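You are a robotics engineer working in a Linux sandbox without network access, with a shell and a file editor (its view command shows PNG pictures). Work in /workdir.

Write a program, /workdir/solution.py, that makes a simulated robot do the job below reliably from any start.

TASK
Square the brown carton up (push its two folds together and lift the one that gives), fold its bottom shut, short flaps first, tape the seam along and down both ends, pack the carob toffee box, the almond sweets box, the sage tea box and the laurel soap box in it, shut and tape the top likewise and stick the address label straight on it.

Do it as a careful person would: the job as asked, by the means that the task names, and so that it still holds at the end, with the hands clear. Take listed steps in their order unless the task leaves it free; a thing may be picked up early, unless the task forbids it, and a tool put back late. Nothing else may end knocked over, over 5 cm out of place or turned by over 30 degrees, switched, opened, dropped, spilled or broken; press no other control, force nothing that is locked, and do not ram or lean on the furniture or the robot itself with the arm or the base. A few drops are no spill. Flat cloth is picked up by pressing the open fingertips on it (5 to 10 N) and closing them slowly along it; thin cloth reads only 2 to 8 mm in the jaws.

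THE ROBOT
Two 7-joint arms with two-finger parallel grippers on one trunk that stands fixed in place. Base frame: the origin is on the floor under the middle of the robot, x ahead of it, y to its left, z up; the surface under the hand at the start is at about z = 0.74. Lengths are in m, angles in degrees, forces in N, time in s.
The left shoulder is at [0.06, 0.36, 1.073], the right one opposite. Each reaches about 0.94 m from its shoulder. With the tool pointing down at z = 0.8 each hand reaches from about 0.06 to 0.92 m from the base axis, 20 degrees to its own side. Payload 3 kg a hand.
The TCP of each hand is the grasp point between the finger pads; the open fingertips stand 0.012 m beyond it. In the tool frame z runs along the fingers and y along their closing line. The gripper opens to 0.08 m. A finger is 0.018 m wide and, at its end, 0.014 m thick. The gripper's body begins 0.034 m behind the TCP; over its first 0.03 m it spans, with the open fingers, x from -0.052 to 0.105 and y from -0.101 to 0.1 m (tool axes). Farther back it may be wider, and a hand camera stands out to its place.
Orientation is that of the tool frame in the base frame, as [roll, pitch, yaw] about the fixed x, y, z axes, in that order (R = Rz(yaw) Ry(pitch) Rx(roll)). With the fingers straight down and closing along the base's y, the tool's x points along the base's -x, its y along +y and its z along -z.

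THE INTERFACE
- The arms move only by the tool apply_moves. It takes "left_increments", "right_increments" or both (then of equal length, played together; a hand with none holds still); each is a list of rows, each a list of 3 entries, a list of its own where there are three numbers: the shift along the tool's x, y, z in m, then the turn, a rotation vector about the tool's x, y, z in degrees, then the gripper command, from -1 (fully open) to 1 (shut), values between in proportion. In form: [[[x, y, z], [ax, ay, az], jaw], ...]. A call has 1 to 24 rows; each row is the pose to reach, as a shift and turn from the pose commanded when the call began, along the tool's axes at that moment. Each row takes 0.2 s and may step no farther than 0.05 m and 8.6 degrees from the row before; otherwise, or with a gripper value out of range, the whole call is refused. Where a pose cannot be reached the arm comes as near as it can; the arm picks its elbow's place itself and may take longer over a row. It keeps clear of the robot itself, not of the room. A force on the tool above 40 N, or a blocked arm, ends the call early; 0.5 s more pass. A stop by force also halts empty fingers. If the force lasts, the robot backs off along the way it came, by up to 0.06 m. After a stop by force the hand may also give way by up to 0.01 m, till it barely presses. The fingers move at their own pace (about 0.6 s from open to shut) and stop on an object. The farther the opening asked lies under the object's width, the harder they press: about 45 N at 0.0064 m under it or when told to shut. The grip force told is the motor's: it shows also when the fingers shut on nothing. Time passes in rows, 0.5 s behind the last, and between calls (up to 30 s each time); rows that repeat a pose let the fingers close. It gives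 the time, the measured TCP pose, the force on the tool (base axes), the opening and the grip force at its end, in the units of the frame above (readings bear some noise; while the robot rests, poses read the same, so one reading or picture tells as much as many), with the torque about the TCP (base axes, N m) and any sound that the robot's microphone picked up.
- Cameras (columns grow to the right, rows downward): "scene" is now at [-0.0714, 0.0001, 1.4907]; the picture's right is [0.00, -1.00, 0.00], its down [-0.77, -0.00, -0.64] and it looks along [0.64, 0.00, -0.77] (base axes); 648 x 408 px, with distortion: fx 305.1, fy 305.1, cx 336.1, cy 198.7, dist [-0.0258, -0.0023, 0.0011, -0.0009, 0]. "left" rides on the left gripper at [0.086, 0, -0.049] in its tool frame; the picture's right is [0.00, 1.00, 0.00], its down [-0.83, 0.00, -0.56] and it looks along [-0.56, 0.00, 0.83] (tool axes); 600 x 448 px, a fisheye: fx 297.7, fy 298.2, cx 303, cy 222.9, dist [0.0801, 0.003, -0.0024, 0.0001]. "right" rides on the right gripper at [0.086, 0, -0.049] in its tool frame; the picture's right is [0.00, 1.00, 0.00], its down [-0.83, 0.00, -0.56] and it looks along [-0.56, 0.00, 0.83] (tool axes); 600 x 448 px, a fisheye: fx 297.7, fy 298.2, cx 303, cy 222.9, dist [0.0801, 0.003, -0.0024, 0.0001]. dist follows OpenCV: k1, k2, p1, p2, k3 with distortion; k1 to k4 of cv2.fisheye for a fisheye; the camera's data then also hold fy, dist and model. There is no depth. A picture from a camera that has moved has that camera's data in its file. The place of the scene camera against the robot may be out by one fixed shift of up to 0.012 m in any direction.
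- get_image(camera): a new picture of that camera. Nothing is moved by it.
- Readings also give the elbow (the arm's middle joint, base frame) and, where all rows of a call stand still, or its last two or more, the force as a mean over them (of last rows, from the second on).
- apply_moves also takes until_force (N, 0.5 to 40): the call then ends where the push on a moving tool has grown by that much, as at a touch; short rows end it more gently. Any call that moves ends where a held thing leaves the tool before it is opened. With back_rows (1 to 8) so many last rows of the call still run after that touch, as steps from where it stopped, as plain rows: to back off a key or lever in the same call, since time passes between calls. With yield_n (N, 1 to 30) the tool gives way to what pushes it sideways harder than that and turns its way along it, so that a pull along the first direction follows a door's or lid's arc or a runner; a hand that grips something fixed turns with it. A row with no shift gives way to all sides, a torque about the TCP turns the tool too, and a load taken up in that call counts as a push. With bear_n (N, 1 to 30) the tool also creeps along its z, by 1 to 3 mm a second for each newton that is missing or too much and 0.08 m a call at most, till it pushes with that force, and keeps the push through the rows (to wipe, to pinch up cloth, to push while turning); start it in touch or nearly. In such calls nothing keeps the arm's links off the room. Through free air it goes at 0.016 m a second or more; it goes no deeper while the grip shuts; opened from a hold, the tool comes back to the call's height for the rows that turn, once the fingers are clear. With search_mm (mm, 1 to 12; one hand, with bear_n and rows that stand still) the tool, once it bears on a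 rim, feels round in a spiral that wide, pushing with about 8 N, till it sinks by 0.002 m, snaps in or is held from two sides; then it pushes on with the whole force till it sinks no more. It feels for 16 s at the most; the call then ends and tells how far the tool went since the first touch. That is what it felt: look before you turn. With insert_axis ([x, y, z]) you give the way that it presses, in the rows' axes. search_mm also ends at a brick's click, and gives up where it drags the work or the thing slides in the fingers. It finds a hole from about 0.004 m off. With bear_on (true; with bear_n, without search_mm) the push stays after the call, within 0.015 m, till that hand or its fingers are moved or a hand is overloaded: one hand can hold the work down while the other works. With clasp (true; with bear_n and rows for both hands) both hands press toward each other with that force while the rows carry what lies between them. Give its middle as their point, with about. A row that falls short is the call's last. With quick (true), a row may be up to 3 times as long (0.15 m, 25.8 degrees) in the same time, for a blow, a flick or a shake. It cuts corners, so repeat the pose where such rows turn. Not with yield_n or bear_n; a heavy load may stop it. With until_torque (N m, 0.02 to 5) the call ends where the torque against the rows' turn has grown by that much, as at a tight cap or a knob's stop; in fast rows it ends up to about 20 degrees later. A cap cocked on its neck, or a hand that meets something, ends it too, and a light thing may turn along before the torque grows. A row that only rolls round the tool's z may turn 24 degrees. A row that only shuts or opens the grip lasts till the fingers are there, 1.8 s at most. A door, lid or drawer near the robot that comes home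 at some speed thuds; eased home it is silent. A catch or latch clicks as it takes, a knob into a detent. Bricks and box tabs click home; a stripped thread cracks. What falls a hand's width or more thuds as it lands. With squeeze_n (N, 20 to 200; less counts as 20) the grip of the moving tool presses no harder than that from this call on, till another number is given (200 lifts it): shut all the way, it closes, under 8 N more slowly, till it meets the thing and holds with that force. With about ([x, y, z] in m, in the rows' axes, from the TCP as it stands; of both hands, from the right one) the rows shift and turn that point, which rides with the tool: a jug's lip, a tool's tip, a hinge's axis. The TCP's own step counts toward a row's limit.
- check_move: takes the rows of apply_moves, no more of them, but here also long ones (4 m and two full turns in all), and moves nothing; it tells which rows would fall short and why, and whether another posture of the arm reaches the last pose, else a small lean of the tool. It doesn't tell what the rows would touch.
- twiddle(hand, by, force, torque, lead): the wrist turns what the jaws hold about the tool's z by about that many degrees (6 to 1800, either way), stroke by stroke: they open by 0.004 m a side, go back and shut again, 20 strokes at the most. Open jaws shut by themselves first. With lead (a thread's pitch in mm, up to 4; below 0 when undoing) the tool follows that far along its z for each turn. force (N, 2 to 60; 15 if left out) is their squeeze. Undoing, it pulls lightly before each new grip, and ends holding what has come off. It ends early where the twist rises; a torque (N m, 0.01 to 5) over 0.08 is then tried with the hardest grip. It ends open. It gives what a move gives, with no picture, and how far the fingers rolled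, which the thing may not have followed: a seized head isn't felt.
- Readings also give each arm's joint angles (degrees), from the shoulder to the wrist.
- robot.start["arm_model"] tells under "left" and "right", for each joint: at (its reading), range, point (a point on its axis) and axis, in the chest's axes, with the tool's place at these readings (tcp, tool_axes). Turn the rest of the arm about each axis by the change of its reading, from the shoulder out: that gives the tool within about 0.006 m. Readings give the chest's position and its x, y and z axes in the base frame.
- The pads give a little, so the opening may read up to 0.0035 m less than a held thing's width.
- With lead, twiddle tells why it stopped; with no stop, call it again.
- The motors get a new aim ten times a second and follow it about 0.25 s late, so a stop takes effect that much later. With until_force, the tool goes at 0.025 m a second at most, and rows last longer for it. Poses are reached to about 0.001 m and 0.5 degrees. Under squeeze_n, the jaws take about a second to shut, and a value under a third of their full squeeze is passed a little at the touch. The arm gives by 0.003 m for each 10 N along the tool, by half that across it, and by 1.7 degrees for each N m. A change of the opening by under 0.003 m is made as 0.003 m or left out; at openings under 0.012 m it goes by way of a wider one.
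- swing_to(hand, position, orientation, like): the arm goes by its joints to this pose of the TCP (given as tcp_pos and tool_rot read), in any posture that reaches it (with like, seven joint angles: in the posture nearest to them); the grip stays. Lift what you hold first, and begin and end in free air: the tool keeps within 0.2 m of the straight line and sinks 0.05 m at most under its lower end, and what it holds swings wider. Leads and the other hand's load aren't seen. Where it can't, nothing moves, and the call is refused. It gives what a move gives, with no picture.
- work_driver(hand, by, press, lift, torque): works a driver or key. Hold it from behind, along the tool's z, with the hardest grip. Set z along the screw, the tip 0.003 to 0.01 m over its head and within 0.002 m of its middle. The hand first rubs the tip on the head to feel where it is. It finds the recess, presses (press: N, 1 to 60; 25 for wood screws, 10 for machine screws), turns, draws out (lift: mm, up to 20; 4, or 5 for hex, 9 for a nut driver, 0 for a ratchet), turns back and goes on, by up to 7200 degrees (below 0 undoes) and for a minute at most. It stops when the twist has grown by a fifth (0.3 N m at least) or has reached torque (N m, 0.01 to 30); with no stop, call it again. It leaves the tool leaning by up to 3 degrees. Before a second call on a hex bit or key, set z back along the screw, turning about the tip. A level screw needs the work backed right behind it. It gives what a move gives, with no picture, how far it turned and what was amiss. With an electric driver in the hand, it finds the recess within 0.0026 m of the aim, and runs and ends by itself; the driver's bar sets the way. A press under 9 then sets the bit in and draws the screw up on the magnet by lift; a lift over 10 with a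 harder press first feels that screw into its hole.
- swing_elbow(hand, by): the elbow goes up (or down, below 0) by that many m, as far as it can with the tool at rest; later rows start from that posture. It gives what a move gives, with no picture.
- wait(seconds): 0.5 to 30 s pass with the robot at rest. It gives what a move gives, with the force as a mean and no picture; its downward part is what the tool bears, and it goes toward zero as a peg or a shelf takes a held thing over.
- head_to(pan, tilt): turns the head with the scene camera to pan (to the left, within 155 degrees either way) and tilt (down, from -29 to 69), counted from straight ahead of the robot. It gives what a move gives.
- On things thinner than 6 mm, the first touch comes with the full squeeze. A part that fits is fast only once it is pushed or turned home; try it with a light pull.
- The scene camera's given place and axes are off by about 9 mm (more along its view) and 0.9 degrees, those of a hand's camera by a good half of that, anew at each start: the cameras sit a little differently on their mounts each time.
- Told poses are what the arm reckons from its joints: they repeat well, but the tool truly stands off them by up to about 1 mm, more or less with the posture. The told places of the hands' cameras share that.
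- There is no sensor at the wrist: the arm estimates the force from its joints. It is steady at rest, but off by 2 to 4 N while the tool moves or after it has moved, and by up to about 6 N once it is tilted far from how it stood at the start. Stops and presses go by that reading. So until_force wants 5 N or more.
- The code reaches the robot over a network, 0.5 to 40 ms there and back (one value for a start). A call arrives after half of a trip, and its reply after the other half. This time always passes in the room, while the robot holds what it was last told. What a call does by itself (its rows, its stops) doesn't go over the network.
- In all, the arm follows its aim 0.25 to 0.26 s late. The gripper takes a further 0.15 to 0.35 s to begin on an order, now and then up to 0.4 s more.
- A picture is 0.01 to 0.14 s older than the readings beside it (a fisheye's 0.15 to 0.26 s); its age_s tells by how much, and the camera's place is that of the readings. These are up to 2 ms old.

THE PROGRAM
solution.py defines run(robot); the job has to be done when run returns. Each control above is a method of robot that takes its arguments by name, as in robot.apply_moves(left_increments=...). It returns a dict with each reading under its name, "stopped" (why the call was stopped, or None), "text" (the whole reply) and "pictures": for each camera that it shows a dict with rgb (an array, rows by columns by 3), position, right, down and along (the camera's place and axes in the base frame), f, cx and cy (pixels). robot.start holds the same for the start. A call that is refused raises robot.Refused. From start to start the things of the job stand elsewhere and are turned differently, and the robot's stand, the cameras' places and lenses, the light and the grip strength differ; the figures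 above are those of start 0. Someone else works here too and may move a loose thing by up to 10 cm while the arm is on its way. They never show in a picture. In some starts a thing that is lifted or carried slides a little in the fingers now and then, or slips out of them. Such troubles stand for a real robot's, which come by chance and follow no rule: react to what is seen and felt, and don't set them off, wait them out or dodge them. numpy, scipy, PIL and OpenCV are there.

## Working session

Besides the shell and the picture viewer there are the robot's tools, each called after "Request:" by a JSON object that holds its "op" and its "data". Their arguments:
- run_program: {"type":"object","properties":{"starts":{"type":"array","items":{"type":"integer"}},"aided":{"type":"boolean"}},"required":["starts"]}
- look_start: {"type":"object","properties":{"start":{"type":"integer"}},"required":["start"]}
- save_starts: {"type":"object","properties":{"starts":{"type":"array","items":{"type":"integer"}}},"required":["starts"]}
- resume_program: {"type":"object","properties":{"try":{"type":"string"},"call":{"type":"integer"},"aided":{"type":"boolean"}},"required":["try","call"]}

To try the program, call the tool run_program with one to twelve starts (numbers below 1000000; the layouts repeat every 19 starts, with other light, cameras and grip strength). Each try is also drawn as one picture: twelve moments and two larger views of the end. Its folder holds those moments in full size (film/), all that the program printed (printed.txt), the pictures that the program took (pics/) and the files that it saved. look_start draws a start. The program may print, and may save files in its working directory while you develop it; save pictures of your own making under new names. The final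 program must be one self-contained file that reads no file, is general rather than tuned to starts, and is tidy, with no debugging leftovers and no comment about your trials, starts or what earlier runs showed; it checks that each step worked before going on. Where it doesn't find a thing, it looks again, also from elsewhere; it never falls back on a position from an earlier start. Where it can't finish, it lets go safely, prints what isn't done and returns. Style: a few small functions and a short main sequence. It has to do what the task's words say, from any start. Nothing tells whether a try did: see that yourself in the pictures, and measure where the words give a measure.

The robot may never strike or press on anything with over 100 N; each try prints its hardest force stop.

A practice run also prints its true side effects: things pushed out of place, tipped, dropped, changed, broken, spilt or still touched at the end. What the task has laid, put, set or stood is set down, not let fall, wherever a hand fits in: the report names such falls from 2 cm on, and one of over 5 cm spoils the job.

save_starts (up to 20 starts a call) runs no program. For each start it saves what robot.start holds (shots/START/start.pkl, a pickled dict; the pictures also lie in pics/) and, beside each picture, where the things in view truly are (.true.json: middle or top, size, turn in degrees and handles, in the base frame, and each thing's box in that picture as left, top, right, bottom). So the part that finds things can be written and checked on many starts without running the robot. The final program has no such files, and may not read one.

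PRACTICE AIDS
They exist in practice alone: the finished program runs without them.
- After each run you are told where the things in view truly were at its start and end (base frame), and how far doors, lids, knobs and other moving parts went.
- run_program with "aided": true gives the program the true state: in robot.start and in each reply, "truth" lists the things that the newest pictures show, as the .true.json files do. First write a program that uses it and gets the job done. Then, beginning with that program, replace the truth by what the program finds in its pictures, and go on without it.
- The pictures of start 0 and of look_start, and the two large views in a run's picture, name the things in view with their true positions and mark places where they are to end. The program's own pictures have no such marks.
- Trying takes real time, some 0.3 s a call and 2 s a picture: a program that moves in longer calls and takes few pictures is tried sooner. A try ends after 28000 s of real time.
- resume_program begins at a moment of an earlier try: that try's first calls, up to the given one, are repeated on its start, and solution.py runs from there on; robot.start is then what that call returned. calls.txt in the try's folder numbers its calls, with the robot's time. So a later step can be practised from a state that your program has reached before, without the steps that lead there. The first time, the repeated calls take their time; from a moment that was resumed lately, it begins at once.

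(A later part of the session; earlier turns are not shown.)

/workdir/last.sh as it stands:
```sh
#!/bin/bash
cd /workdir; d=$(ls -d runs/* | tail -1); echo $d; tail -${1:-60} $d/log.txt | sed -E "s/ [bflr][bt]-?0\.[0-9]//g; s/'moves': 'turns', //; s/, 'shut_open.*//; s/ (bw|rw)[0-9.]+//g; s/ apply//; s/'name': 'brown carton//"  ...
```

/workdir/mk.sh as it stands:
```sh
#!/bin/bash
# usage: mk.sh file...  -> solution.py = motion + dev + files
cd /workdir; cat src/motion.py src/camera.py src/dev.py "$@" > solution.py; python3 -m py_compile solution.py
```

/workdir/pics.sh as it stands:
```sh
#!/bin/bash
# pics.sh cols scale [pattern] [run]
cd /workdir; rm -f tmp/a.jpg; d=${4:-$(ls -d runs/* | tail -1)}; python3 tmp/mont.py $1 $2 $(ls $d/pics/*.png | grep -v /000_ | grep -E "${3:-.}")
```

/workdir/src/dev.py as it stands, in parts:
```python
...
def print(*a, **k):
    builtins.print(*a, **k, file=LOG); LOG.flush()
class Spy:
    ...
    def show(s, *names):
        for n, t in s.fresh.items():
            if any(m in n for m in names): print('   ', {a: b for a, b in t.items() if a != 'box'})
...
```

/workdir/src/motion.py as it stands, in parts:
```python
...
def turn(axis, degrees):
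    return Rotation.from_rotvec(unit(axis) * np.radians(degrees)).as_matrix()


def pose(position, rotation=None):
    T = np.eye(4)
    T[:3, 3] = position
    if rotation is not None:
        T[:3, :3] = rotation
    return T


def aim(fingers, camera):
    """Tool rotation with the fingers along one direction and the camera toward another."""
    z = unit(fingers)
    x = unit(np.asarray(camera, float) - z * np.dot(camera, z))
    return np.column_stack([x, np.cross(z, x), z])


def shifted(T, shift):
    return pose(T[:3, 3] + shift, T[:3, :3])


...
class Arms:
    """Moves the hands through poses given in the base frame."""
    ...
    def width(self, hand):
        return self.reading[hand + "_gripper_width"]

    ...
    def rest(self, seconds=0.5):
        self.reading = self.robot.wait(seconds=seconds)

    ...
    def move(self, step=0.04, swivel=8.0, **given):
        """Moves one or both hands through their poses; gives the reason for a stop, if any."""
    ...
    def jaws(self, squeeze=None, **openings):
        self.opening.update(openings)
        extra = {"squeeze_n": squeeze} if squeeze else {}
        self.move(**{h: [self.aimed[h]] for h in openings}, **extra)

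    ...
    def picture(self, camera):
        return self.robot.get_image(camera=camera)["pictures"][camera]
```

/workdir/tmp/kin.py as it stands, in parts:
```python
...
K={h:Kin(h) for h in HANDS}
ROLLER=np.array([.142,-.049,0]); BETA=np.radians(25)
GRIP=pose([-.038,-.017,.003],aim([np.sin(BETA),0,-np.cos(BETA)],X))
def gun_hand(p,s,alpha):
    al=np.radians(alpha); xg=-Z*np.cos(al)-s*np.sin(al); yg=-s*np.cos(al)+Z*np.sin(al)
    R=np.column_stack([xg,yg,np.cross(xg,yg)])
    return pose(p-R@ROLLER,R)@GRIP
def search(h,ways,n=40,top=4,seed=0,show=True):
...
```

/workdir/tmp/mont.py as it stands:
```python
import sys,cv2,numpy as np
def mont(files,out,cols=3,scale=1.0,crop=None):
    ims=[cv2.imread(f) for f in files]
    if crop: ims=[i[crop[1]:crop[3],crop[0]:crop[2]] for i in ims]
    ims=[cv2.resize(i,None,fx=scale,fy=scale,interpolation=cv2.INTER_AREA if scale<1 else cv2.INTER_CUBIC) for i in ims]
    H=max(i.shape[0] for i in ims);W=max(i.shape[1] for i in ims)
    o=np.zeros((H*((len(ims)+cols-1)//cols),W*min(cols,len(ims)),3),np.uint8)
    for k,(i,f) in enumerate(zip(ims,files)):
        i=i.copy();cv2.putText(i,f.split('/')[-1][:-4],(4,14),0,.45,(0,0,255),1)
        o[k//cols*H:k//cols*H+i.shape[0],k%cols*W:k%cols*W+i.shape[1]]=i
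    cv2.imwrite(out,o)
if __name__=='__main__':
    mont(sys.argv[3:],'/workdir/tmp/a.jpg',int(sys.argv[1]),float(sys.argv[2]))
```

```bash
cd /workdir && sed -i 's/BETA=np.radians(25)/BETA=np.radians(6)/; s/GRIP=pose(\[-.038,-.017,.003\],aim(\[np.sin(BETA),0,-np.cos(BETA)\],X))/GRIP=pose([-.036,-.017,.004],aim([np.sin(BETA),0,-np.cos(BETA)],-X))/' tmp/kin.py && cat > tmp/t.py <<'E'
exec(open('tmp/kin.py').read())
G=pose([.466,-.582,.769],turn(Z,5)); T=G@GRIP
print('pick'); search('right',[shifted(T,Z*.15),T],top=2)
for c in ([.45,-.2],[.55,-.2],[.45,-.1],[.45,0]):
  for psi in (0,20,40,60,90):
    s=turn(Z,psi)@Y; print(c,psi)
    for top in (.915,.84,):
        p=np.array([*c,top]); w=[gun_hand(p-s*.112-Z*.05,s,0),gun_hand(p-s*.112+Z*.012,s,0),gun_hand(p+s*.112+Z*.012,s,58),gun_hand(p+s*.112-Z*.05,s,58)]
        search('right',w,n=20,top=1)
E
time python3 tmp/t.py
```

```text
pick
   [-136.   25.   97.  149.  -38.   36.  -13.] -> [-86.  32.  40. 143. -62.  17.   5.] margin 25 j4 err 0.000 elbow 1.33
   [-40.  -5.   7. 151.   9.  30. -46.] -> [-40.  22.   8. 149.  10.   5. -49.] margin 23 j4 err 0.000 elbow 1.36
[0.45, -0.2] 0
   [ 130.   70.  -81.  174. -161.   45.   67.] -> [127.  52. -65. 132. -84.  41. -77.] margin 0 j4 err 0.046 elbow 1.17
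[0.45, -0.2] 20
   [ 40. -35. -48. 164. 150.  37.  -4.] -> [-24. -98. 109. 136. 147.  -5.  85.] margin 0 j5 err 0.002 elbow 1.01
   [ 116.   97.  -65.  170. -161.   76.   95.] -> [ 149.   58.  -74.  146. -107.   32.  -50.] margin 0 j4 err 0.043 elbow 0.99
[0.45, -0.2] 40
   [  79.  -89.  -98.  141. -153.   -0. -123.] -> [  70.  -16.    1.  172. -141.   67.  -73.] margin 0 j4 err 0.027 elbow 1.05
   [-22.   0.  11. 156. 125.  69.  20.] -> [ 127.  -95. -130.  169.  143.   84. -146.] margin 0 j4 err 0.016 elbow 0.99
[0.45, -0.2] 60
   [ 24.  -2. -33. 144. 103.  72.  36.] -> [  88.  -99. -123.  174.  163.   28. -166.] margin 0 j4 err 0.083 elbow 0.98
   [ -1.  10.  -9. 143. 106.  77.  27.] -> [  80.  -99. -148.  172.  136.   22. -163.] margin 0 j2 err 0.035 elbow 0.96
[0.45, -0.2] 90
   [ 113.  -33. -111.  125.   63.   65.   48.] -> [-106.  -85.   91.  174.   58.  171.  -90.] margin 0 j4 err 0.065 elbow 1.11
   [ 46.  38. -57. 122. 101. 113.  35.] -> [-104.  -89.  113.  174.   86.  173.  -85.] margin 0 j4 err 0.059 elbow 1.06
[0.55, -0.2] 0
[0.55, -0.2] 20
   [-13.  -8.  10. 150. 149.  50.  20.] -> [-40. -98. 100. 127. 161.   2.  63.] margin 0 j2 err 0.031 elbow 1.02
   [  7.   4. -12. 150. 152.  61.  13.] -> [ 142.  -99. -112.  146.  160.   96. -143.] margin 0 j2 err 0.089 elbow 1.00
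[0.55, -0.2] 40
   [  96.  -86.  -96.  120. -160.   -5. -110.] -> [  64.   -8.  -12.  162. -161.   63.  -68.] margin 0 j5 err 0.052 elbow 1.04
   [ 11.  13. -18. 139. 128.  68.  25.] -> [ 121.  -95. -119.  159.  152.   67. -144.] margin 0 j5 err 0.021 elbow 1.01
[0.55, -0.2] 60
   [ 46.  22. -58. 127. 113.  85.  45.] -> [ 92. -45. -73. 174. 154.  48. -87.] margin 0 j4 err 0.000 elbow 1.32
   [ 40.  32. -51. 126. 119.  91.  39.] -> [ 118.  -36. -104.  172.  144.   65.  -87.] margin 0 j4 err 0.000 elbow 1.31
[0.55, -0.2] 90
   [ 33.  38. -46. 102. 101. 108.  50.] -> [-70. -28.  60. 173.  90. 113. -38.] margin 1 j4 err 0.038 elbow 1.29
   [ 29.  45. -42. 101. 103. 109.  44.] -> [-87.  11.  73. 171.  79.  77. -51.] margin 0 j4 err 0.012 elbow 1.25
[0.45, -0.1] 0
   [  13.  -34.   13.  172. -147.   44.  -15.] -> [  25.   35.   49.  119. -116.   98. -100.] margin 2 j4 err 0.000 elbow 1.31
   [   3.  -18.   27.  173. -147.   61.   -5.] -> [  31.   44.   43.  117. -120.  100.  -95.] margin 1 j4 err 0.000 elbow 1.27
[0.45, -0.1] 20
[0.45, -0.1] 40
   [  90.  -94.  -96.  144. -164.   16. -113.] -> [ 136.   -3.  -60.  156. -136.   69.  -78.] margin 0 j5 err 0.029 elbow 1.04
   [ 84.  -1. -78. 155. 143.  64.  14.] -> [ 153.  -97. -117.  156.  156.   97. -144.] margin 0 j2 err 0.074 elbow 1.00
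[0.45, -0.1] 60
   [ 107.  -84.  -99.  124. -152.  -10. -119.] -> [  65.  -18.    8.  173. -160.   63.  -64.] margin 0 j5 err 0.060 elbow 1.04
   [  5.   9.   0. 143. 119.  69.  24.] -> [ 137.  -78. -120.  169.  150.   72. -131.] margin 0 j5 err 0.003 elbow 1.10
[0.45, -0.1] 90
   [ 16.  15.  -9. 123.  92.  83.  43.] -> [  87.  -90. -103.  173.  149.   -5. -130.] margin 0 j4 err 0.017 elbow 1.06
   [ 48.  32. -45. 123. 105.  99.  37.] -> [  86.  -96. -121.  169.  125.   -8. -125.] margin 0 j4 err 0.000 elbow 1.01
[0.45, 0] 0
   [   8.  -26.   35.  163. -126.   47.  -20.] -> [  36.   48.   46.   99. -121.  101. -109.] margin 11 j4 err 0.000 elbow 1.25
   [  11.   -8.   35.  164. -129.   65.  -14.] -> [  44.   54.   37.   95. -119.   98. -103.] margin 10 j4 err 0.000 elbow 1.22
[0.45, 0] 20
   [ -50.  -34.   90.  158. -164.   52.   27.] -> [  63.   35.   15.  116. -118.   80.  -89.] margin 0 j5 err 0.028 elbow 1.30
[0.45, 0] 40
   [-20. -11.  44. 150. 157.  50.  21.] -> [-24. -99. 100. 118. 163.  -2.  61.] margin 0 j2 err 0.017 elbow 1.01
   [-31.   6.  53. 150. 159.  57.   5.] -> [ 157.  -90. -114.  151.  162.   93. -136.] margin 2 j5 err 0.100 elbow 1.04
[0.45, 0] 60
   [ -61.   89.   84.  123. -160.    2. -112.] -> [ -83.    3.  159.  156. -156.   63.  -70.] margin 0 j2 err 0.068 elbow 1.03
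   [ 33.  12. -14. 139. 133.  65.  23.] -> [ 151.  -98. -117.  154.  155.   73. -145.] margin 0 j2 err 0.032 elbow 0.99
[0.45, 0] 90
   [ 57.  23. -42. 119. 108.  85.  46.] -> [109. -41. -67. 174. 141.  45. -73.] margin 0 j4 err 0.000 elbow 1.33
   [  6.  27.  13. 117.  98.  70.  35.] -> [ 142.  -19. -100.  173.  138.   71.  -70.] margin 0 j4 err 0.000 elbow 1.32
real	0m40.177s
user	0m39.948s
sys	0m0.034s
```

```bash
cd /workdir && cat > exp/e4.py <<'E'
ROLLER=np.array([.142,-.049,0]); BETA=np.radians(6)
GRIP=pose([-.036,-.017,.004],aim([np.sin(BETA),0,-np.cos(BETA)],-X))
def gun_hand(p,s,alpha):
    al=np.radians(alpha); xg=-Z*np.cos(al)-s*np.sin(al); yg=-s*np.cos(al)+Z*np.sin(al)
    R=np.column_stack([xg,yg,np.cross(xg,yg)])
    return pose(p-R@ROLLER,R)@GRIP
def main(r):
    a=Arms(r); r.verbose=2
    G=pose([.466,-.582,.769],turn(Z,5))
    T=G@GRIP
    a.opening['right']=.04
    a.move(right=[pose([.45,-.52,1.0],aim(-Z,-X)),shifted(T,Z*.1),shifted(T,Z*.02)],left=pose([.40,-.05,.97],aim(-Z,Y)))
    a.move(right=T,step=.005);r.show('gun')
    a.jaws(right=0)
    a.move(right=shifted(T,Z*.1),step=.02,left=pose([.43,-.17,.88],aim([0,-.75,-.66],Y+Z))); a.rest(1); r.show('gun')
    s=-X; p=np.array([.50,-.34,.753+.0115])
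    a.move(right=[shifted(T,Z*.25),gun_hand(p+Z*.08,s,20)]); a.rest(1); r.show('gun')
    a.move(right=gun_hand(p+Z*.01,s,20))
    a.picture('left')
    a.move(right=gun_hand(p-Z*.01,s,20),until_force=5,step=.002); r.show('gun')
    a.picture('left')
    T=a.aimed['right']
    for k in range(1,5):
        a.move(right=shifted(T,s*.015*k),step=.005)
    a.picture('left'); a.picture('scene'); r.show('gun','tape','carton')
E
./mk.sh exp/e4.py
```

```text
(no output)
```

Request:
{"op": "run_program", "data": {"starts": [3], "aided": true}}

```text
start 3: the program ran to its end; ended at 29 s after 18 calls; force stops 2, the hardest at 128 N; side effects: none; picture: runs/018_start3/film.png
truly, at the start (base frame, m): brown carton middle [0.405, -0.175, 0.742], turned -90.0 degrees; carob toffee box middle [0.282, -0.033, 0.756], turned -5.0 degrees; brown carton inside top [0.365, -0.175, 0.818], turned -90.0 degrees; almond sweets box middle [0.29, 0.152, 0.758], turned -76.0 degrees; sage tea box middle [0.442, 0.012, 0.76], turned -52.0 degrees; laurel soap box middle [0.468, 0.212, 0.755], turned -92.0 degrees; address label middle [0.535, 0.08, 0.815], turned -90.0 degrees; brown carton back wall middle [0.405, -0.325, 0.751], turned to 178.0 degrees (shut 90.0, open 0.0); brown carton back top flap middle [0.489, -0.325, 0.751], turned to 0.0 degrees (shut 90.0, open 0.0); brown carton back bottom flap middle [0.321, -0.325, 0.751], turned to 0.0 degrees (shut 90.0, open 0.0); label feeder middle [0.561, 0.08, 0.777], turned -90.0 degrees; brown carton front top flap middle [0.489, -0.175, 0.742], turned to 0.0 degrees (shut 90.0, open 0.0); brown carton left wall middle [0.405, -0.15, 0.748], turned to 2.0 degrees (shut 90.0, open 0.0); brown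 carton left top flap middle [0.485, -0.15, 0.748], turned to 0.0 degrees (shut 90.0, open 0.0); brown carton front bottom flap middle [0.321, -0.175, 0.742], turned to 0.0 degrees (shut 90.0, open 0.0); brown carton left bottom flap middle [0.325, -0.15, 0.748], turned to 0.0 degrees (shut 90.0, open 0.0)
truly, at the end (base frame, m): carob toffee box middle [0.282, -0.033, 0.756], turned -5.0 degrees; brown carton inside top [0.365, -0.175, 0.818], turned -90.0 degrees; almond sweets box middle [0.29, 0.152, 0.758], turned -76.0 degrees; sage tea box middle [0.442, 0.012, 0.76], turned -52.0 degrees; laurel soap box middle [0.468, 0.212, 0.755], turned -92.0 degrees; address label middle [0.535, 0.08, 0.815], turned -90.0 degrees; brown carton left wall middle [0.405, -0.15, 0.748], turned to 2.0 degrees (shut 90.0, open 0.0); brown carton left top flap middle [0.485, -0.15, 0.748], turned to 0.0 degrees (shut 90.0, open 0.0); brown carton front top flap middle [0.489, -0.175, 0.742], turned to 0.0 degrees (shut 90.0, open 0.0); brown carton left bottom flap middle [0.325, -0.15, 0.748], turned to 0.0 degrees (shut 90.0, open 0.0); brown carton front bottom flap middle [0.321, -0.175, 0.742], turned to 0.0 degrees (shut 90.0, open 0.0); brown carton back wall middle [0.405, -0.325, 0.751], turned to 178.0 degrees (shut 90.0, open 0.0); brown carton back top flap middle [0.489, -0.325, 0.751], turned to 0.0 degrees (shut 90.0, open 0.0); brown carton back bottom flap middle [0.321, -0.325, 0.751], turned to 0.0 degrees (shut 90.0, open 0.0); red tape gun middle [0.446, -0.576, 0.769], turned 11.0 degrees; label feeder middle [0.561, 0.08, 0.777], turned -90.0 degrees
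truly, parts that move: brown carton back wall turns from 90 (shut) to 0 (open) degrees: 178 at the start, 178 to 178 on the way, 178 at the end; brown carton back top flap turns from 90 (shut) to 0 (open) degrees: 0 at the start, 0 to 0 on the way, 0 at the end; brown carton back bottom flap turns from 90 (shut) to 0 (open) degrees: 0 at the start, 0 to 0 on the way, 0 at the end; brown carton front top flap turns from 90 (shut) to 0 (open) degrees: 0 at the start, 0 to 0 on the way, 0 at the end; brown carton left wall turns from 90 (shut) to 0 (open) degrees: 2 at the start, 2 to 2 on the way, 2 at the end; brown carton left top flap turns from 90 (shut) to 0 (open) degrees: 0 at the start, 0 to 0 on the way, 0 at the end; brown carton front bottom flap turns from 90 (shut) to 0 (open) degrees: 0 at the start, 0 to 0 on the way, 0 at the end; brown carton left bottom flap turns from 90 (shut) to 0 (open) degrees: 0 at the start, 0 to 0 on the way, 0 at the end
```

```bash
cd /workdir && W=250 ./last.sh 70; ./pics.sh 2 1.2
```

```text
runs/018_start3
#1 1s wait L[0.613 0.157 1.030] F[0.1 -0.1 0.0] w80 R[0.439 -0.299 0.986] F[-0.3 0.1 -0.3] w80 lw2.0
#2 5s L[0.400 -0.050 0.970] F[-0.7 -0.9 -1.6] w80 q[30 5 21 128 -3 47 -38] R[0.432 -0.604 0.805] F[-0.4 -0.8 3.0] w40 q[-16 16 -13 148 34 13 -66] lw2.0 stopped in row 18 (right hand): the force on the tool passed its limit at 128 N (the readings are 
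#3 7s R[0.433 -0.605 0.803] F[0.1 -0.7 3.2] w40 q[-19 17 -11 147 36 15 -69] lw2.0 stopped in row 5 (right hand): the force on the tool passed its limit at 51 N (the readings are from after the stop); the commande
    {'name': 'red tape gun', 'centre': [0.445, -0.555, 0.769], 'size': [0.307, 0.125, 0.058], 'yaw': 10.0, 'tilt': 0, 'foot_top_z': [0.74, 0.798], 'handles': [[0.355, -0.587, 0.769]]}
#4 8s R[0.432 -0.606 0.805] F[0.9 -1.2 6.7] w0 q[-18 16 -11 147 36 14 -69] lw2.0
#5 13s L[0.430 -0.170 0.880] F[2.0 1.2 -3.8] w80 q[29 30 27 116 96 17 48] R[0.431 -0.601 0.872] F[-0.2 -0.4 -0.9] w0 q[-10 4 -22 152 13 20 -49] lw2.0
#6 15s wait L[0.430 -0.170 0.880] F[1.8 1.1 -3.6] w80 q[29 30 27 116 96 17 48] R[0.431 -0.601 0.872] F[-0.2 -0.4 -0.7] w0 q[-10 4 -22 152 13 20 -49] lw2.0
    {'name': 'red tape gun', 'centre': [0.446, -0.576, 0.769], 'size': [0.307, 0.125, 0.058], 'yaw': 11.0, 'tilt': 0, 'foot_top_z': [0.74, 0.798], 'handles': [[0.357, -0.61, 0.769]]}
#7 19s R[0.469 -0.341 1.018] F[2.0 -5.6 -1.0] w0 q[-8 5 -19 140 67 99 12] lw2.0
#8 20s wait L[0.430 -0.170 0.880] F[0.6 1.0 -3.1] w80 q[29 30 27 116 96 17 48] R[0.470 -0.341 1.018] F[1.5 -4.6 -0.5] w0 q[-8 5 -19 140 67 100 12] lw2.0
#9 21s R[0.470 -0.343 0.948] F[2.6 -3.0 -0.3] w0 q[-8 16 -18 138 68 98 3] lw2.0
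#10 pic left lw2.0
#11 24s R[0.470 -0.342 0.928] F[2.0 -2.9 -0.4] w0 q[-8 19 -17 137 69 98 1] lw2.0
    {'name': 'red tape gun', 'centre': [0.446, -0.576, 0.769], 'size': [0.307, 0.125, 0.058], 'yaw': 11.0, 'tilt': 0, 'foot_top_z': [0.74, 0.798], 'handles': [[0.357, -0.61, 0.769]]}
#12 pic left lw2.0
#13 25s R[0.454 -0.342 0.928] F[2.8 -4.1 -0.7] w0 q[-9 17 -18 140 68 98 -0] lw2.0
#14 27s R[0.440 -0.342 0.928] F[2.5 -4.3 -1.8] w0 q[-9 16 -18 142 67 97 -1] lw2.0
#15 28s R[0.424 -0.343 0.928] F[2.8 -4.6 -0.9] w0 q[-9 15 -19 144 66 97 -2] lw2.0
#16 29s R[0.409 -0.342 0.928] F[2.6 -4.3 -0.5] w0 q[-10 13 -20 147 64 97 -3] lw2.0
#17 pic left lw2.0
#18 pic scene lw2.0
    {'name': 'red tape gun', 'centre': [0.446, -0.576, 0.769], 'size': [0.307, 0.125, 0.058], 'yaw': 11.0, 'tilt': 0, 'foot_top_z': [0.74, 0.798], 'handles': [[0.357, -0.61, 0.769]]}
END 18
```

View /workdir/tmp/a.jpg

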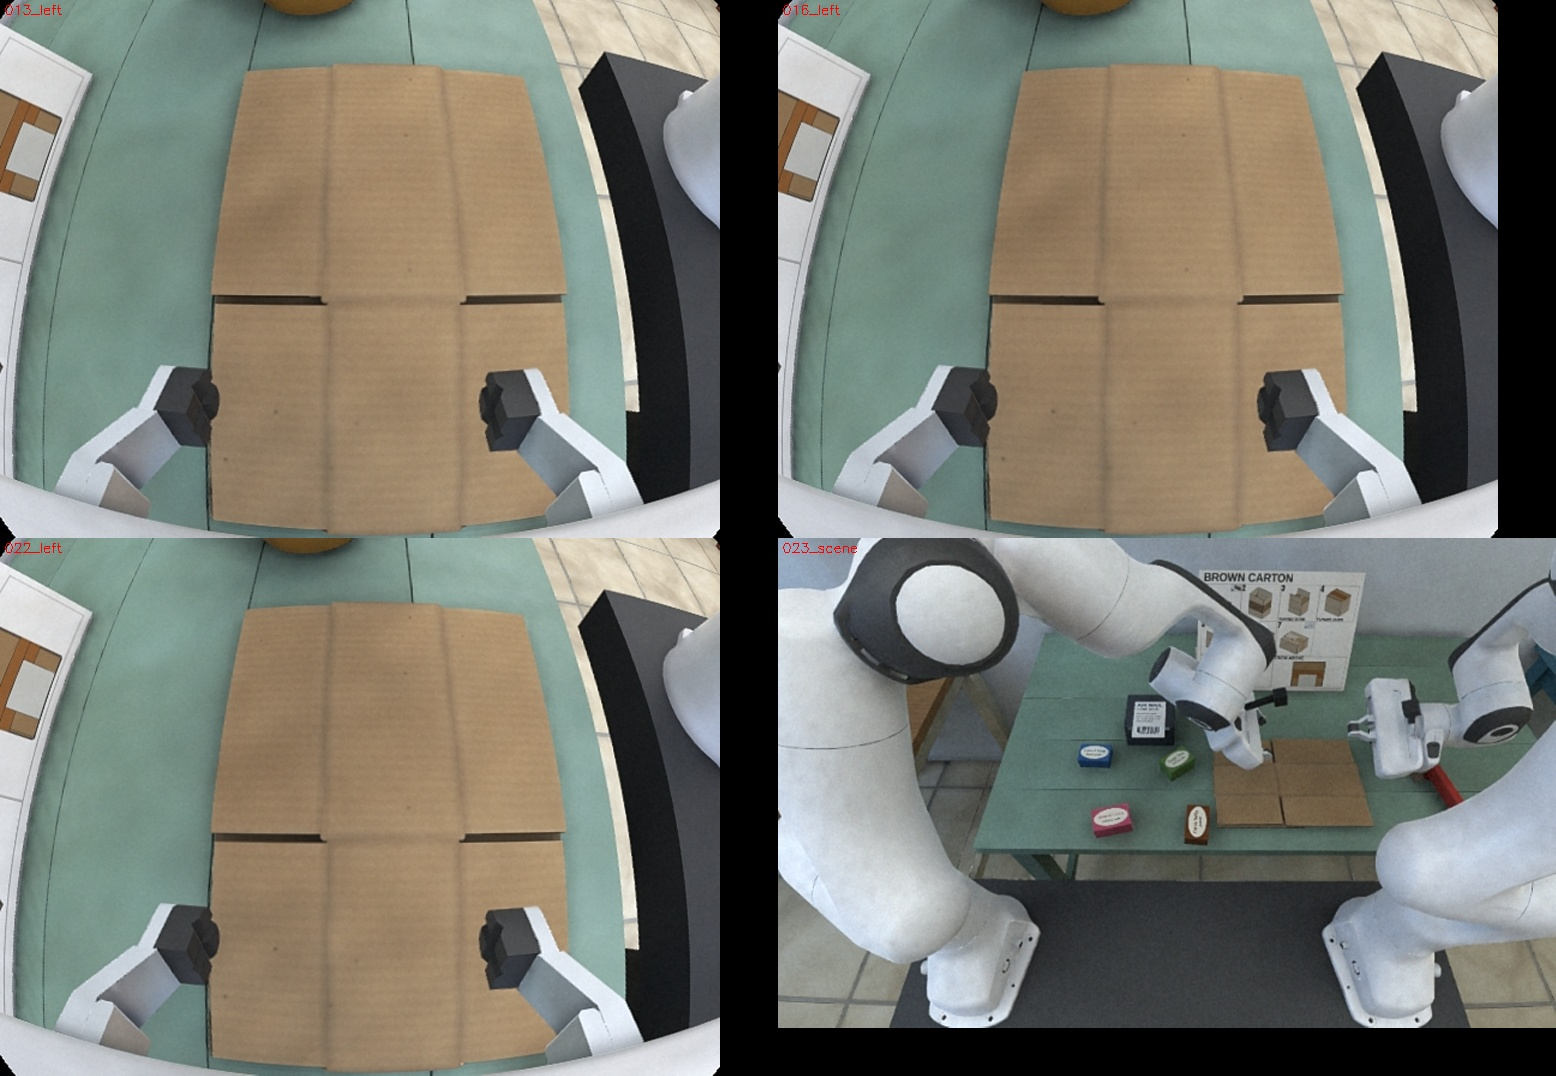

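```bash
cd /workdir
python3 - <<'E'
s=open('exp/e4.py').read()
s=s.replace("""    G=pose([.466,-.582,.769],turn(Z,5))
    T=G@GRIP
    a.opening['right']=.04
    a.move(right=[pose([.45,-.52,1.0],aim(-Z,-X)),shifted(T,Z*.1),shifted(T,Z*.02)],left=pose([.40,-.05,.97],aim(-Z,Y)))
    a.move(right=T,step=.005);r.show('gun')
    a.jaws(right=0)
""","""    a.opening['right']=.04
    a.move(right=pose([.45,-.52,1.0],aim(-Z,-X)),left=pose([.40,-.05,.97],aim(-Z,Y))); a.picture('right')
    g=r.truth['red tape gun']; T=pose(g['centre'],turn(Z,g['yaw']))@GRIP
    assert not a.move(right=shifted(T,Z*.07))
    assert not a.move(right=T,step=.005);r.show('gun')
    a.jaws(right=0); assert a.width('right')>.018
""")
s=s.replace("left=pose([.43,-.17,.88],aim([0,-.75,-.66],Y+Z))","left=pose([.43,-.20,.84],aim([0,-.85,-.53],Y+Z))")
open('exp/e4.py','w').write(s)
E
./mk.sh exp/e4.py
```

```text
(no output)
```

Request:
{"op": "run_program", "data": {"starts": [3], "aided": true}}

```text
start 3: the program ran to its end; ended at 31 s after 20 calls; force stops 0; side effects: pp gun is still touched; picture: runs/019_start3/film.png
truly, at the start (base frame, m): brown carton middle [0.405, -0.175, 0.742], turned -90.0 degrees; carob toffee box middle [0.282, -0.033, 0.756], turned -5.0 degrees; brown carton inside top [0.365, -0.175, 0.818], turned -90.0 degrees; almond sweets box middle [0.29, 0.152, 0.758], turned -76.0 degrees; sage tea box middle [0.442, 0.012, 0.76], turned -52.0 degrees; laurel soap box middle [0.468, 0.212, 0.755], turned -92.0 degrees; address label middle [0.535, 0.08, 0.815], turned -90.0 degrees; brown carton back wall middle [0.405, -0.325, 0.751], turned to 178.0 degrees (shut 90.0, open 0.0); brown carton back top flap middle [0.489, -0.325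, 0.751], turned to 0.0 degrees (shut 90.0, open 0.0); brown carton back bottom flap middle [0.321, -0.325, 0.751], turned to 0.0 degrees (shut 90.0, open 0.0); label feeder middle [0.561, 0.08, 0.777], turned -90.0 degrees; brown carton front top flap middle [0.489, -0.175, 0.742], turned to 0.0 degrees (shut 90.0, open 0.0); brown carton left wall middle [0.405, -0.15, 0.748], turned to 2.0 degrees (shut 90.0, open 0.0); brown carton left top flap middle [0.485, -0.15, 0.748], turned to 0.0 degrees (shut 90.0, open 0.0); brown carton front bottom flap middle [0.321, -0.175, 0.742], turned to 0.0 degrees (shut 90.0, open 0.0); brown carton left bottom flap middle [0.325, -0.15, 0.748], turned to 0.0 degrees (shut 90.0, open 0.0)
truly, at the end (base frame, m): carob toffee box middle [0.282, -0.033, 0.756], turned -5.0 degrees; brown carton inside top [0.365, -0.178, 0.822], turned -90.0 degrees; almond sweets box middle [0.29, 0.152, 0.758], turned -76.0 degrees; sage tea box middle [0.442, 0.012, 0.76], turned -52.0 degrees; laurel soap box middle [0.468, 0.212, 0.755], turned -92.0 degrees; address label middle [0.535, 0.08, 0.815], turned -90.0 degrees; red tape gun middle [0.438, -0.33, 0.913], turned 38.0 degrees; brown carton left wall middle [0.405, -0.15, 0.753], turned to 2.0 degrees (shut 90.0, open 0.0); brown carton front top flap middle [0.489, -0.175, 0.745], turned to 0.0 degrees (shut 90.0, open 0.0); brown carton left top flap middle [0.485, -0.15, 0.753], turned to 0.0 degrees (shut 90.0, open 0.0); brown carton left bottom flap middle [0.325, -0.15, 0.753], turned to 0.0 degrees (shut 90.0, open 0.0); brown carton front bottom flap middle [0.321, -0.175, 0.745], turned to -0.0 degrees (shut 90.0, open 0.0); brown carton back wall middle [0.405, -0.325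, 0.749], turned to 178.0 degrees (shut 90.0, open 0.0); brown carton back top flap middle [0.489, -0.325, 0.749], turned to 0.4 degrees (shut 90.0, open 0.0); brown carton back bottom flap middle [0.321, -0.325, 0.749], turned to 0.0 degrees (shut 90.0, open 0.0); label feeder middle [0.561, 0.08, 0.777], turned -90.0 degrees
truly, parts that move: brown carton back wall turns from 90 (shut) to 0 (open) degrees: 178 at the start, 178 to 178 on the way, 178 at the end; brown carton back top flap turns from 90 (shut) to 0 (open) degrees: 0 at the start, 0 to 0.4 on the way, 0.4 at the end; brown carton back bottom flap turns from 90 (shut) to 0 (open) degrees: 0 at the start, 0 to 0 on the way, 0 at the end; brown carton front top flap turns from 90 (shut) to 0 (open) degrees: 0 at the start, 0 to 0 on the way, 0 at the end; brown carton left wall turns from 90 (shut) to 0 (open) degrees: 2 at the start, 2 to 2 on the way, 2 at the end; brown carton left top flap turns from 90 (shut) to 0 (open) degrees: 0 at the start, 0 to 0 on the way, 0 at the end; brown carton front bottom flap turns from 90 (shut) to 0 (open) degrees: 0 at the start, 0 to 0 on the way, -0 at the end; brown carton left bottom flap turns from 90 (shut) to 0 (open) degrees: 0 at the start, 0 to 0 on the way, 0 at the end
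```

```bash
cd /workdir && W=230 ./last.sh 70; ./pics.sh 2 1.2 'left|scene'
```

```text
runs/019_start3
#1 1s wait L[0.613 0.157 1.030] F[0.2 -0.2 0.1] w80 R[0.439 -0.299 0.986] F[-0.2 0.0 -0.4] w80 lw2.0
#2 4s L[0.400 -0.050 0.971] F[-0.3 -0.4 -1.7] w80 q[30 5 21 129 -3 46 -38] R[0.450 -0.520 1.000] F[-1.1 0.6 -1.1] w40 q[-8 -17 -14 148 -5 49 -18] lw2.0
#3 pic right lw2.0
#4 6s R[0.412 -0.579 0.843] F[-1.0 0.0 -0.7] w40 q[-8 6 -21 156 23 16 -61] lw2.0
#5 9s R[0.411 -0.579 0.773] F[-0.1 -1.1 -0.7] w40 q[-20 20 -4 150 46 7 -80] lw2.0
    {'name': 'red tape gun', 'centre': [0.444, -0.556, 0.769], 'size': [0.307, 0.125, 0.058], 'yaw': 10.0, 'tilt': 0, 'foot_top_z': [0.74, 0.798], 'handles': [[0.355, -0.589, 0.769]]}
#6 10s R[0.411 -0.579 0.773] F[-1.7 -0.6 1.9] w22 q[-20 20 -5 150 46 7 -80] lw2.0
#7 15s L[0.430 -0.200 0.840] F[1.8 0.8 -1.3] w80 q[26 40 30 109 113 22 26] R[0.411 -0.580 0.873] F[-0.5 -0.3 -5.2] w22 q[-10 -1 -22 156 10 20 -52] lw2.0
#8 17s wait L[0.430 -0.201 0.840] F[1.2 0.7 -1.3] w80 q[26 40 30 109 113 22 26] R[0.411 -0.580 0.873] F[-0.3 -0.2 -5.0] w22 q[-9 -0 -22 156 11 20 -52] lw2.0
    {'name': 'red tape gun', 'centre': [0.445, -0.556, 0.869], 'size': [0.307, 0.125, 0.058], 'yaw': 10.0, 'tilt': 0, 'foot_top_z': [0.839, 0.898], 'handles': [[0.356, -0.59, 0.869]]}
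#9 21s R[0.469 -0.344 1.023] F[1.8 -4.2 -4.8] w22 q[-7 5 -20 140 67 101 12] lw2.0
#10 23s wait L[0.430 -0.200 0.840] F[1.1 3.2 -2.1] w80 q[26 40 30 109 113 22 26] R[0.469 -0.344 1.022] F[1.1 -3.7 -4.5] w22 q[-7 5 -20 140 67 101 12] lw2.0
    {'name': 'red tape gun', 'centre': [0.498, -0.33, 0.996], 'size': [0.307, 0.125, 0.058], 'yaw': 38.0, 'tilt': 104, 'foot_top_z': [0.828, 1.164], 'handles': [[0.45, -0.354, 1.075]]}
#11 24s R[0.469 -0.344 0.952] F[2.7 -3.7 -4.2] w22 q[-8 16 -19 138 68 100 3] lw2.0
#12 pic left lw2.0
#13 26s R[0.470 -0.344 0.939] F[1.9 -4.9 -3.3] w22 q[-8 18 -19 137 68 100 1] lw2.0 stopped in row 10 (right hand): the force on the tool changed by as much as was asked; the commanded pose now lies on the row's li
    {'name': 'red tape gun', 'centre': [0.498, -0.33, 0.912], 'size': [0.307, 0.125, 0.058], 'yaw': 38.0, 'tilt': 104, 'foot_top_z': [0.745, 1.08], 'handles': [[0.45, -0.354, 0.991]]}
#14 pic left lw2.0
#15 27s R[0.455 -0.344 0.939] F[3.1 -3.7 -1.4] w22 q[-8 17 -19 140 67 99 0] lw2.0
#16 29s R[0.439 -0.344 0.939] F[3.5 -4.4 -0.2] w22 q[-8 15 -20 142 66 99 -1] lw2.0
#17 30s R[0.425 -0.344 0.939] F[2.5 -5.1 1.9] w22 q[-9 14 -20 144 65 99 -2] lw2.0
#18 31s R[0.410 -0.345 0.939] F[2.8 -4.3 3.3] w22 q[-9 12 -21 146 64 99 -3] lw2.0
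#19 pic left lw2.0
#20 pic scene lw2.0
    {'name': 'red tape gun', 'centre': [0.438, -0.33, 0.913], 'size': [0.307, 0.125, 0.058], 'yaw': 38.0, 'tilt': 104, 'foot_top_z': [0.745, 1.08], 'handles': [[0.39, -0.355, 0.991]]}
END 20
```

View /workdir/tmp/a.jpg

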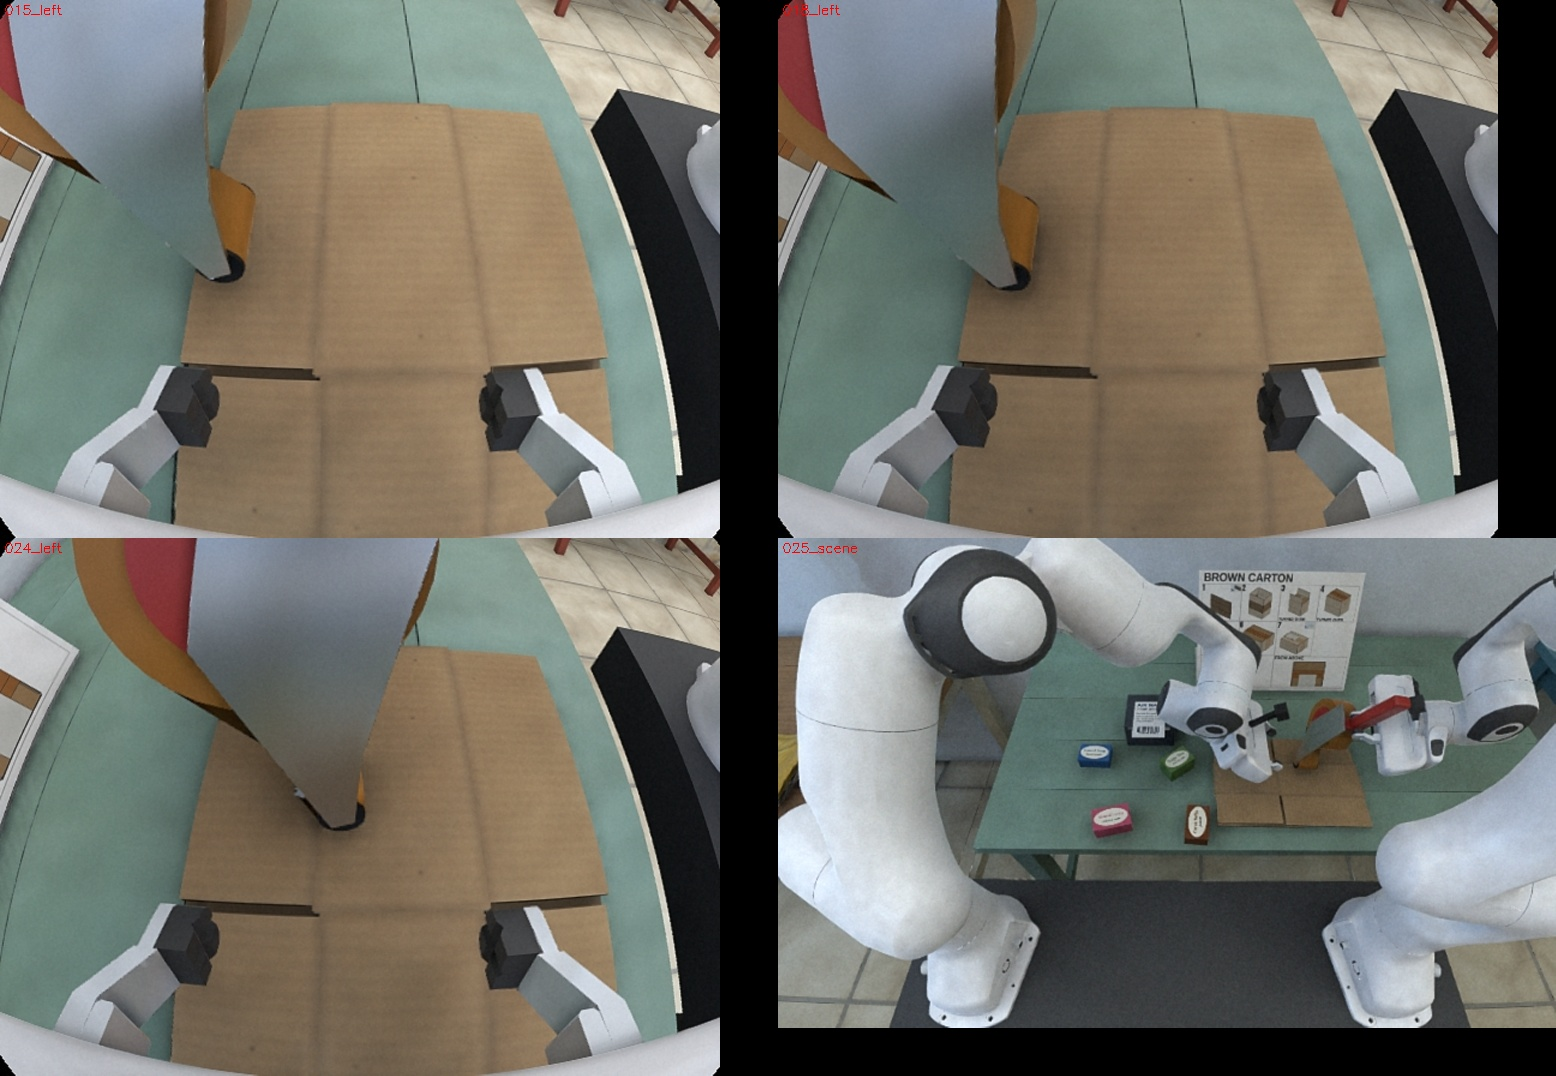

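```bash
cd /workdir
head -6 exp/e4.py > exp/gun.py; cat > exp/e6.py <<'E'
def main(r):
    a=Arms(r); r.verbose=1; s=-X
    p=np.array([.44,-.34,.7625])
    a.move(right=gun_hand(p+Z*.03,s,20),step=.005); a.picture('left')
    a.move(right=gun_hand(p+Z*.03+s*.03,s,20),step=.01); a.picture('left'); a.picture('scene')
    p=np.array([.46,-.30,.7625])
    a.move(right=gun_hand(p+Z*.015,s,-42),left=shifted(a.aimed['left'],Y*.04-X*.02))
    a.picture('left')
    a.move(right=gun_hand(p-Z*.003,s,-42),step=.002); a.rest(1); a.picture('left')
    a.move(right=gun_hand(p-Z*.003+s*.005,s,-20),swivel=3)
    for k in range(1,4): a.move(right=gun_hand(p-Z*.003+s*.03*k,s,-20),step=.005)
    a.picture('left')
E
./mk.sh exp/gun.py exp/e6.py
```

```text
(no output)
```

Request:
{"op": "resume_program", "data": {"try": "runs/019_start3", "call": 20, "aided": true}}

```text
start 3: the program ran to its end; ended at 49 s after 16 calls; force stops 0; side effects: pp gun is still touched; picture: runs/020_start3/film.png
truly, at the start (base frame, m): brown carton middle [0.405, -0.175, 0.742], turned -90.0 degrees; carob toffee box middle [0.282, -0.033, 0.756], turned -5.0 degrees; brown carton inside top [0.365, -0.175, 0.818], turned -90.0 degrees; almond sweets box middle [0.29, 0.152, 0.758], turned -76.0 degrees; sage tea box middle [0.442, 0.012, 0.76], turned -52.0 degrees; laurel soap box middle [0.468, 0.212, 0.755], turned -92.0 degrees; address label middle [0.535, 0.08, 0.815], turned -90.0 degrees; brown carton back wall middle [0.405, -0.325, 0.751], turned to 178.0 degrees (shut 90.0, open 0.0); brown carton back top flap middle [0.489, -0.325, 0.751], turned to 0.0 degrees (shut 90.0, open 0.0); brown carton back bottom flap middle [0.321, -0.325, 0.751], turned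 to 0.0 degrees (shut 90.0, open 0.0); label feeder middle [0.561, 0.08, 0.777], turned -90.0 degrees; brown carton front top flap middle [0.489, -0.175, 0.742], turned to 0.0 degrees (shut 90.0, open 0.0); brown carton left wall middle [0.405, -0.15, 0.748], turned to 2.0 degrees (shut 90.0, open 0.0); brown carton left top flap middle [0.485, -0.15, 0.748], turned to 0.0 degrees (shut 90.0, open 0.0); brown carton front bottom flap middle [0.321, -0.175, 0.742], turned to 0.0 degrees (shut 90.0, open 0.0); brown carton left bottom flap middle [0.325, -0.15, 0.748], turned to 0.0 degrees (shut 90.0, open 0.0)
truly, at the end (base frame, m): carob toffee box middle [0.282, -0.033, 0.756], turned -5.0 degrees; brown carton inside top [0.365, -0.175, 0.818], turned -90.0 degrees; almond sweets box middle [0.29, 0.152, 0.758], turned -76.0 degrees; sage tea box middle [0.442, 0.012, 0.76], turned -52.0 degrees; laurel soap box middle [0.468, 0.212, 0.755], turned -92.0 degrees; address label middle [0.535, 0.08, 0.815], turned -90.0 degrees; red tape gun middle [0.464, -0.289, 0.877], turned 144.0 degrees; brown carton left wall middle [0.405, -0.15, 0.748], turned to 2.0 degrees (shut 90.0, open 0.0); brown carton left top flap middle [0.485, -0.15, 0.748], turned to 0.0 degrees (shut 90.0, open 0.0); brown carton left bottom flap middle [0.325, -0.15, 0.748], turned to 0.0 degrees (shut 90.0, open 0.0); brown carton front top flap middle [0.489, -0.175, 0.742], turned to 0.0 degrees (shut 90.0, open 0.0); brown carton front bottom flap middle [0.321, -0.175, 0.742], turned to 0.0 degrees (shut 90.0, open 0.0); brown carton back top flap middle [0.489, -0.325, 0.751], turned to 0.4 degrees (shut 90.0, open 0.0); brown carton back wall middle [0.405, -0.325, 0.751], turned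 to 178.0 degrees (shut 90.0, open 0.0); brown carton back bottom flap middle [0.321, -0.325, 0.751], turned to 0.0 degrees (shut 90.0, open 0.0); label feeder middle [0.561, 0.08, 0.777], turned -90.0 degrees
truly, parts that move: brown carton back wall turns from 90 (shut) to 0 (open) degrees: 178 at the start, 178 to 178 on the way, 178 at the end; brown carton back top flap turns from 90 (shut) to 0 (open) degrees: 0 at the start, 0 to 0.4 on the way, 0.4 at the end; brown carton back bottom flap turns from 90 (shut) to 0 (open) degrees: 0 at the start, 0 to 0 on the way, 0 at the end; brown carton front top flap turns from 90 (shut) to 0 (open) degrees: 0 at the start, 0 to 0 on the way, 0 at the end; brown carton left wall turns from 90 (shut) to 0 (open) degrees: 2 at the start, 2 to 2 on the way, 2 at the end; brown carton left top flap turns from 90 (shut) to 0 (open) degrees: 0 at the start, 0 to 0 on the way, 0 at the end; brown carton front bottom flap turns from 90 (shut) to 0 (open) degrees: 0 at the start, 0 to 0 on the way, 0 at the end; brown carton left bottom flap turns from 90 (shut) to 0 (open) degrees: 0 at the start, 0 to 0 on the way, 0 at the end
```

```bash
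cd /workdir && W=200 ./last.sh 70; ./pics.sh 3 1 'left|scene'
```

```text
runs/020_start3
#1 32s wait L[0.430 -0.200 0.840] F[1.6 2.4 -2.5] w80 R[0.410 -0.345 0.939] F[2.7 -4.5 3.4] w22 lw2.0
#2 34s R[0.409 -0.343 0.970] F[2.5 -4.8 -5.3] w22 lw2.0
#3 pic left lw2.0
#4 35s R[0.379 -0.343 0.970] F[2.9 -5.1 -3.2] w22 lw2.0
#5 pic left lw2.0
#6 pic scene lw2.0
#7 38s L[0.410 -0.160 0.840] F[2.1 1.2 -2.9] w80 R[0.602 -0.303 0.886] F[1.9 -4.7 -6.1] w22 lw2.0
#8 pic left lw2.0
#9 40s R[0.602 -0.303 0.870] F[4.1 -5.0 -1.0] w22 lw2.0
#10 42s wait L[0.410 -0.160 0.840] F[1.9 1.1 -3.0] w80 R[0.602 -0.303 0.870] F[4.1 -4.6 -0.8] w22 lw2.0
#11 pic left lw2.0
#12 44s R[0.545 -0.303 0.914] F[2.9 -6.0 -2.5] w22 lw2.0
#13 46s R[0.520 -0.303 0.915] F[2.2 -4.1 -0.4] w22 lw2.0
#14 47s R[0.490 -0.303 0.915] F[2.9 -4.8 0.1] w22 lw2.0
#15 49s R[0.460 -0.303 0.915] F[2.8 -3.5 1.1] w22 lw2.0
#16 pic left lw2.0
END 16
```

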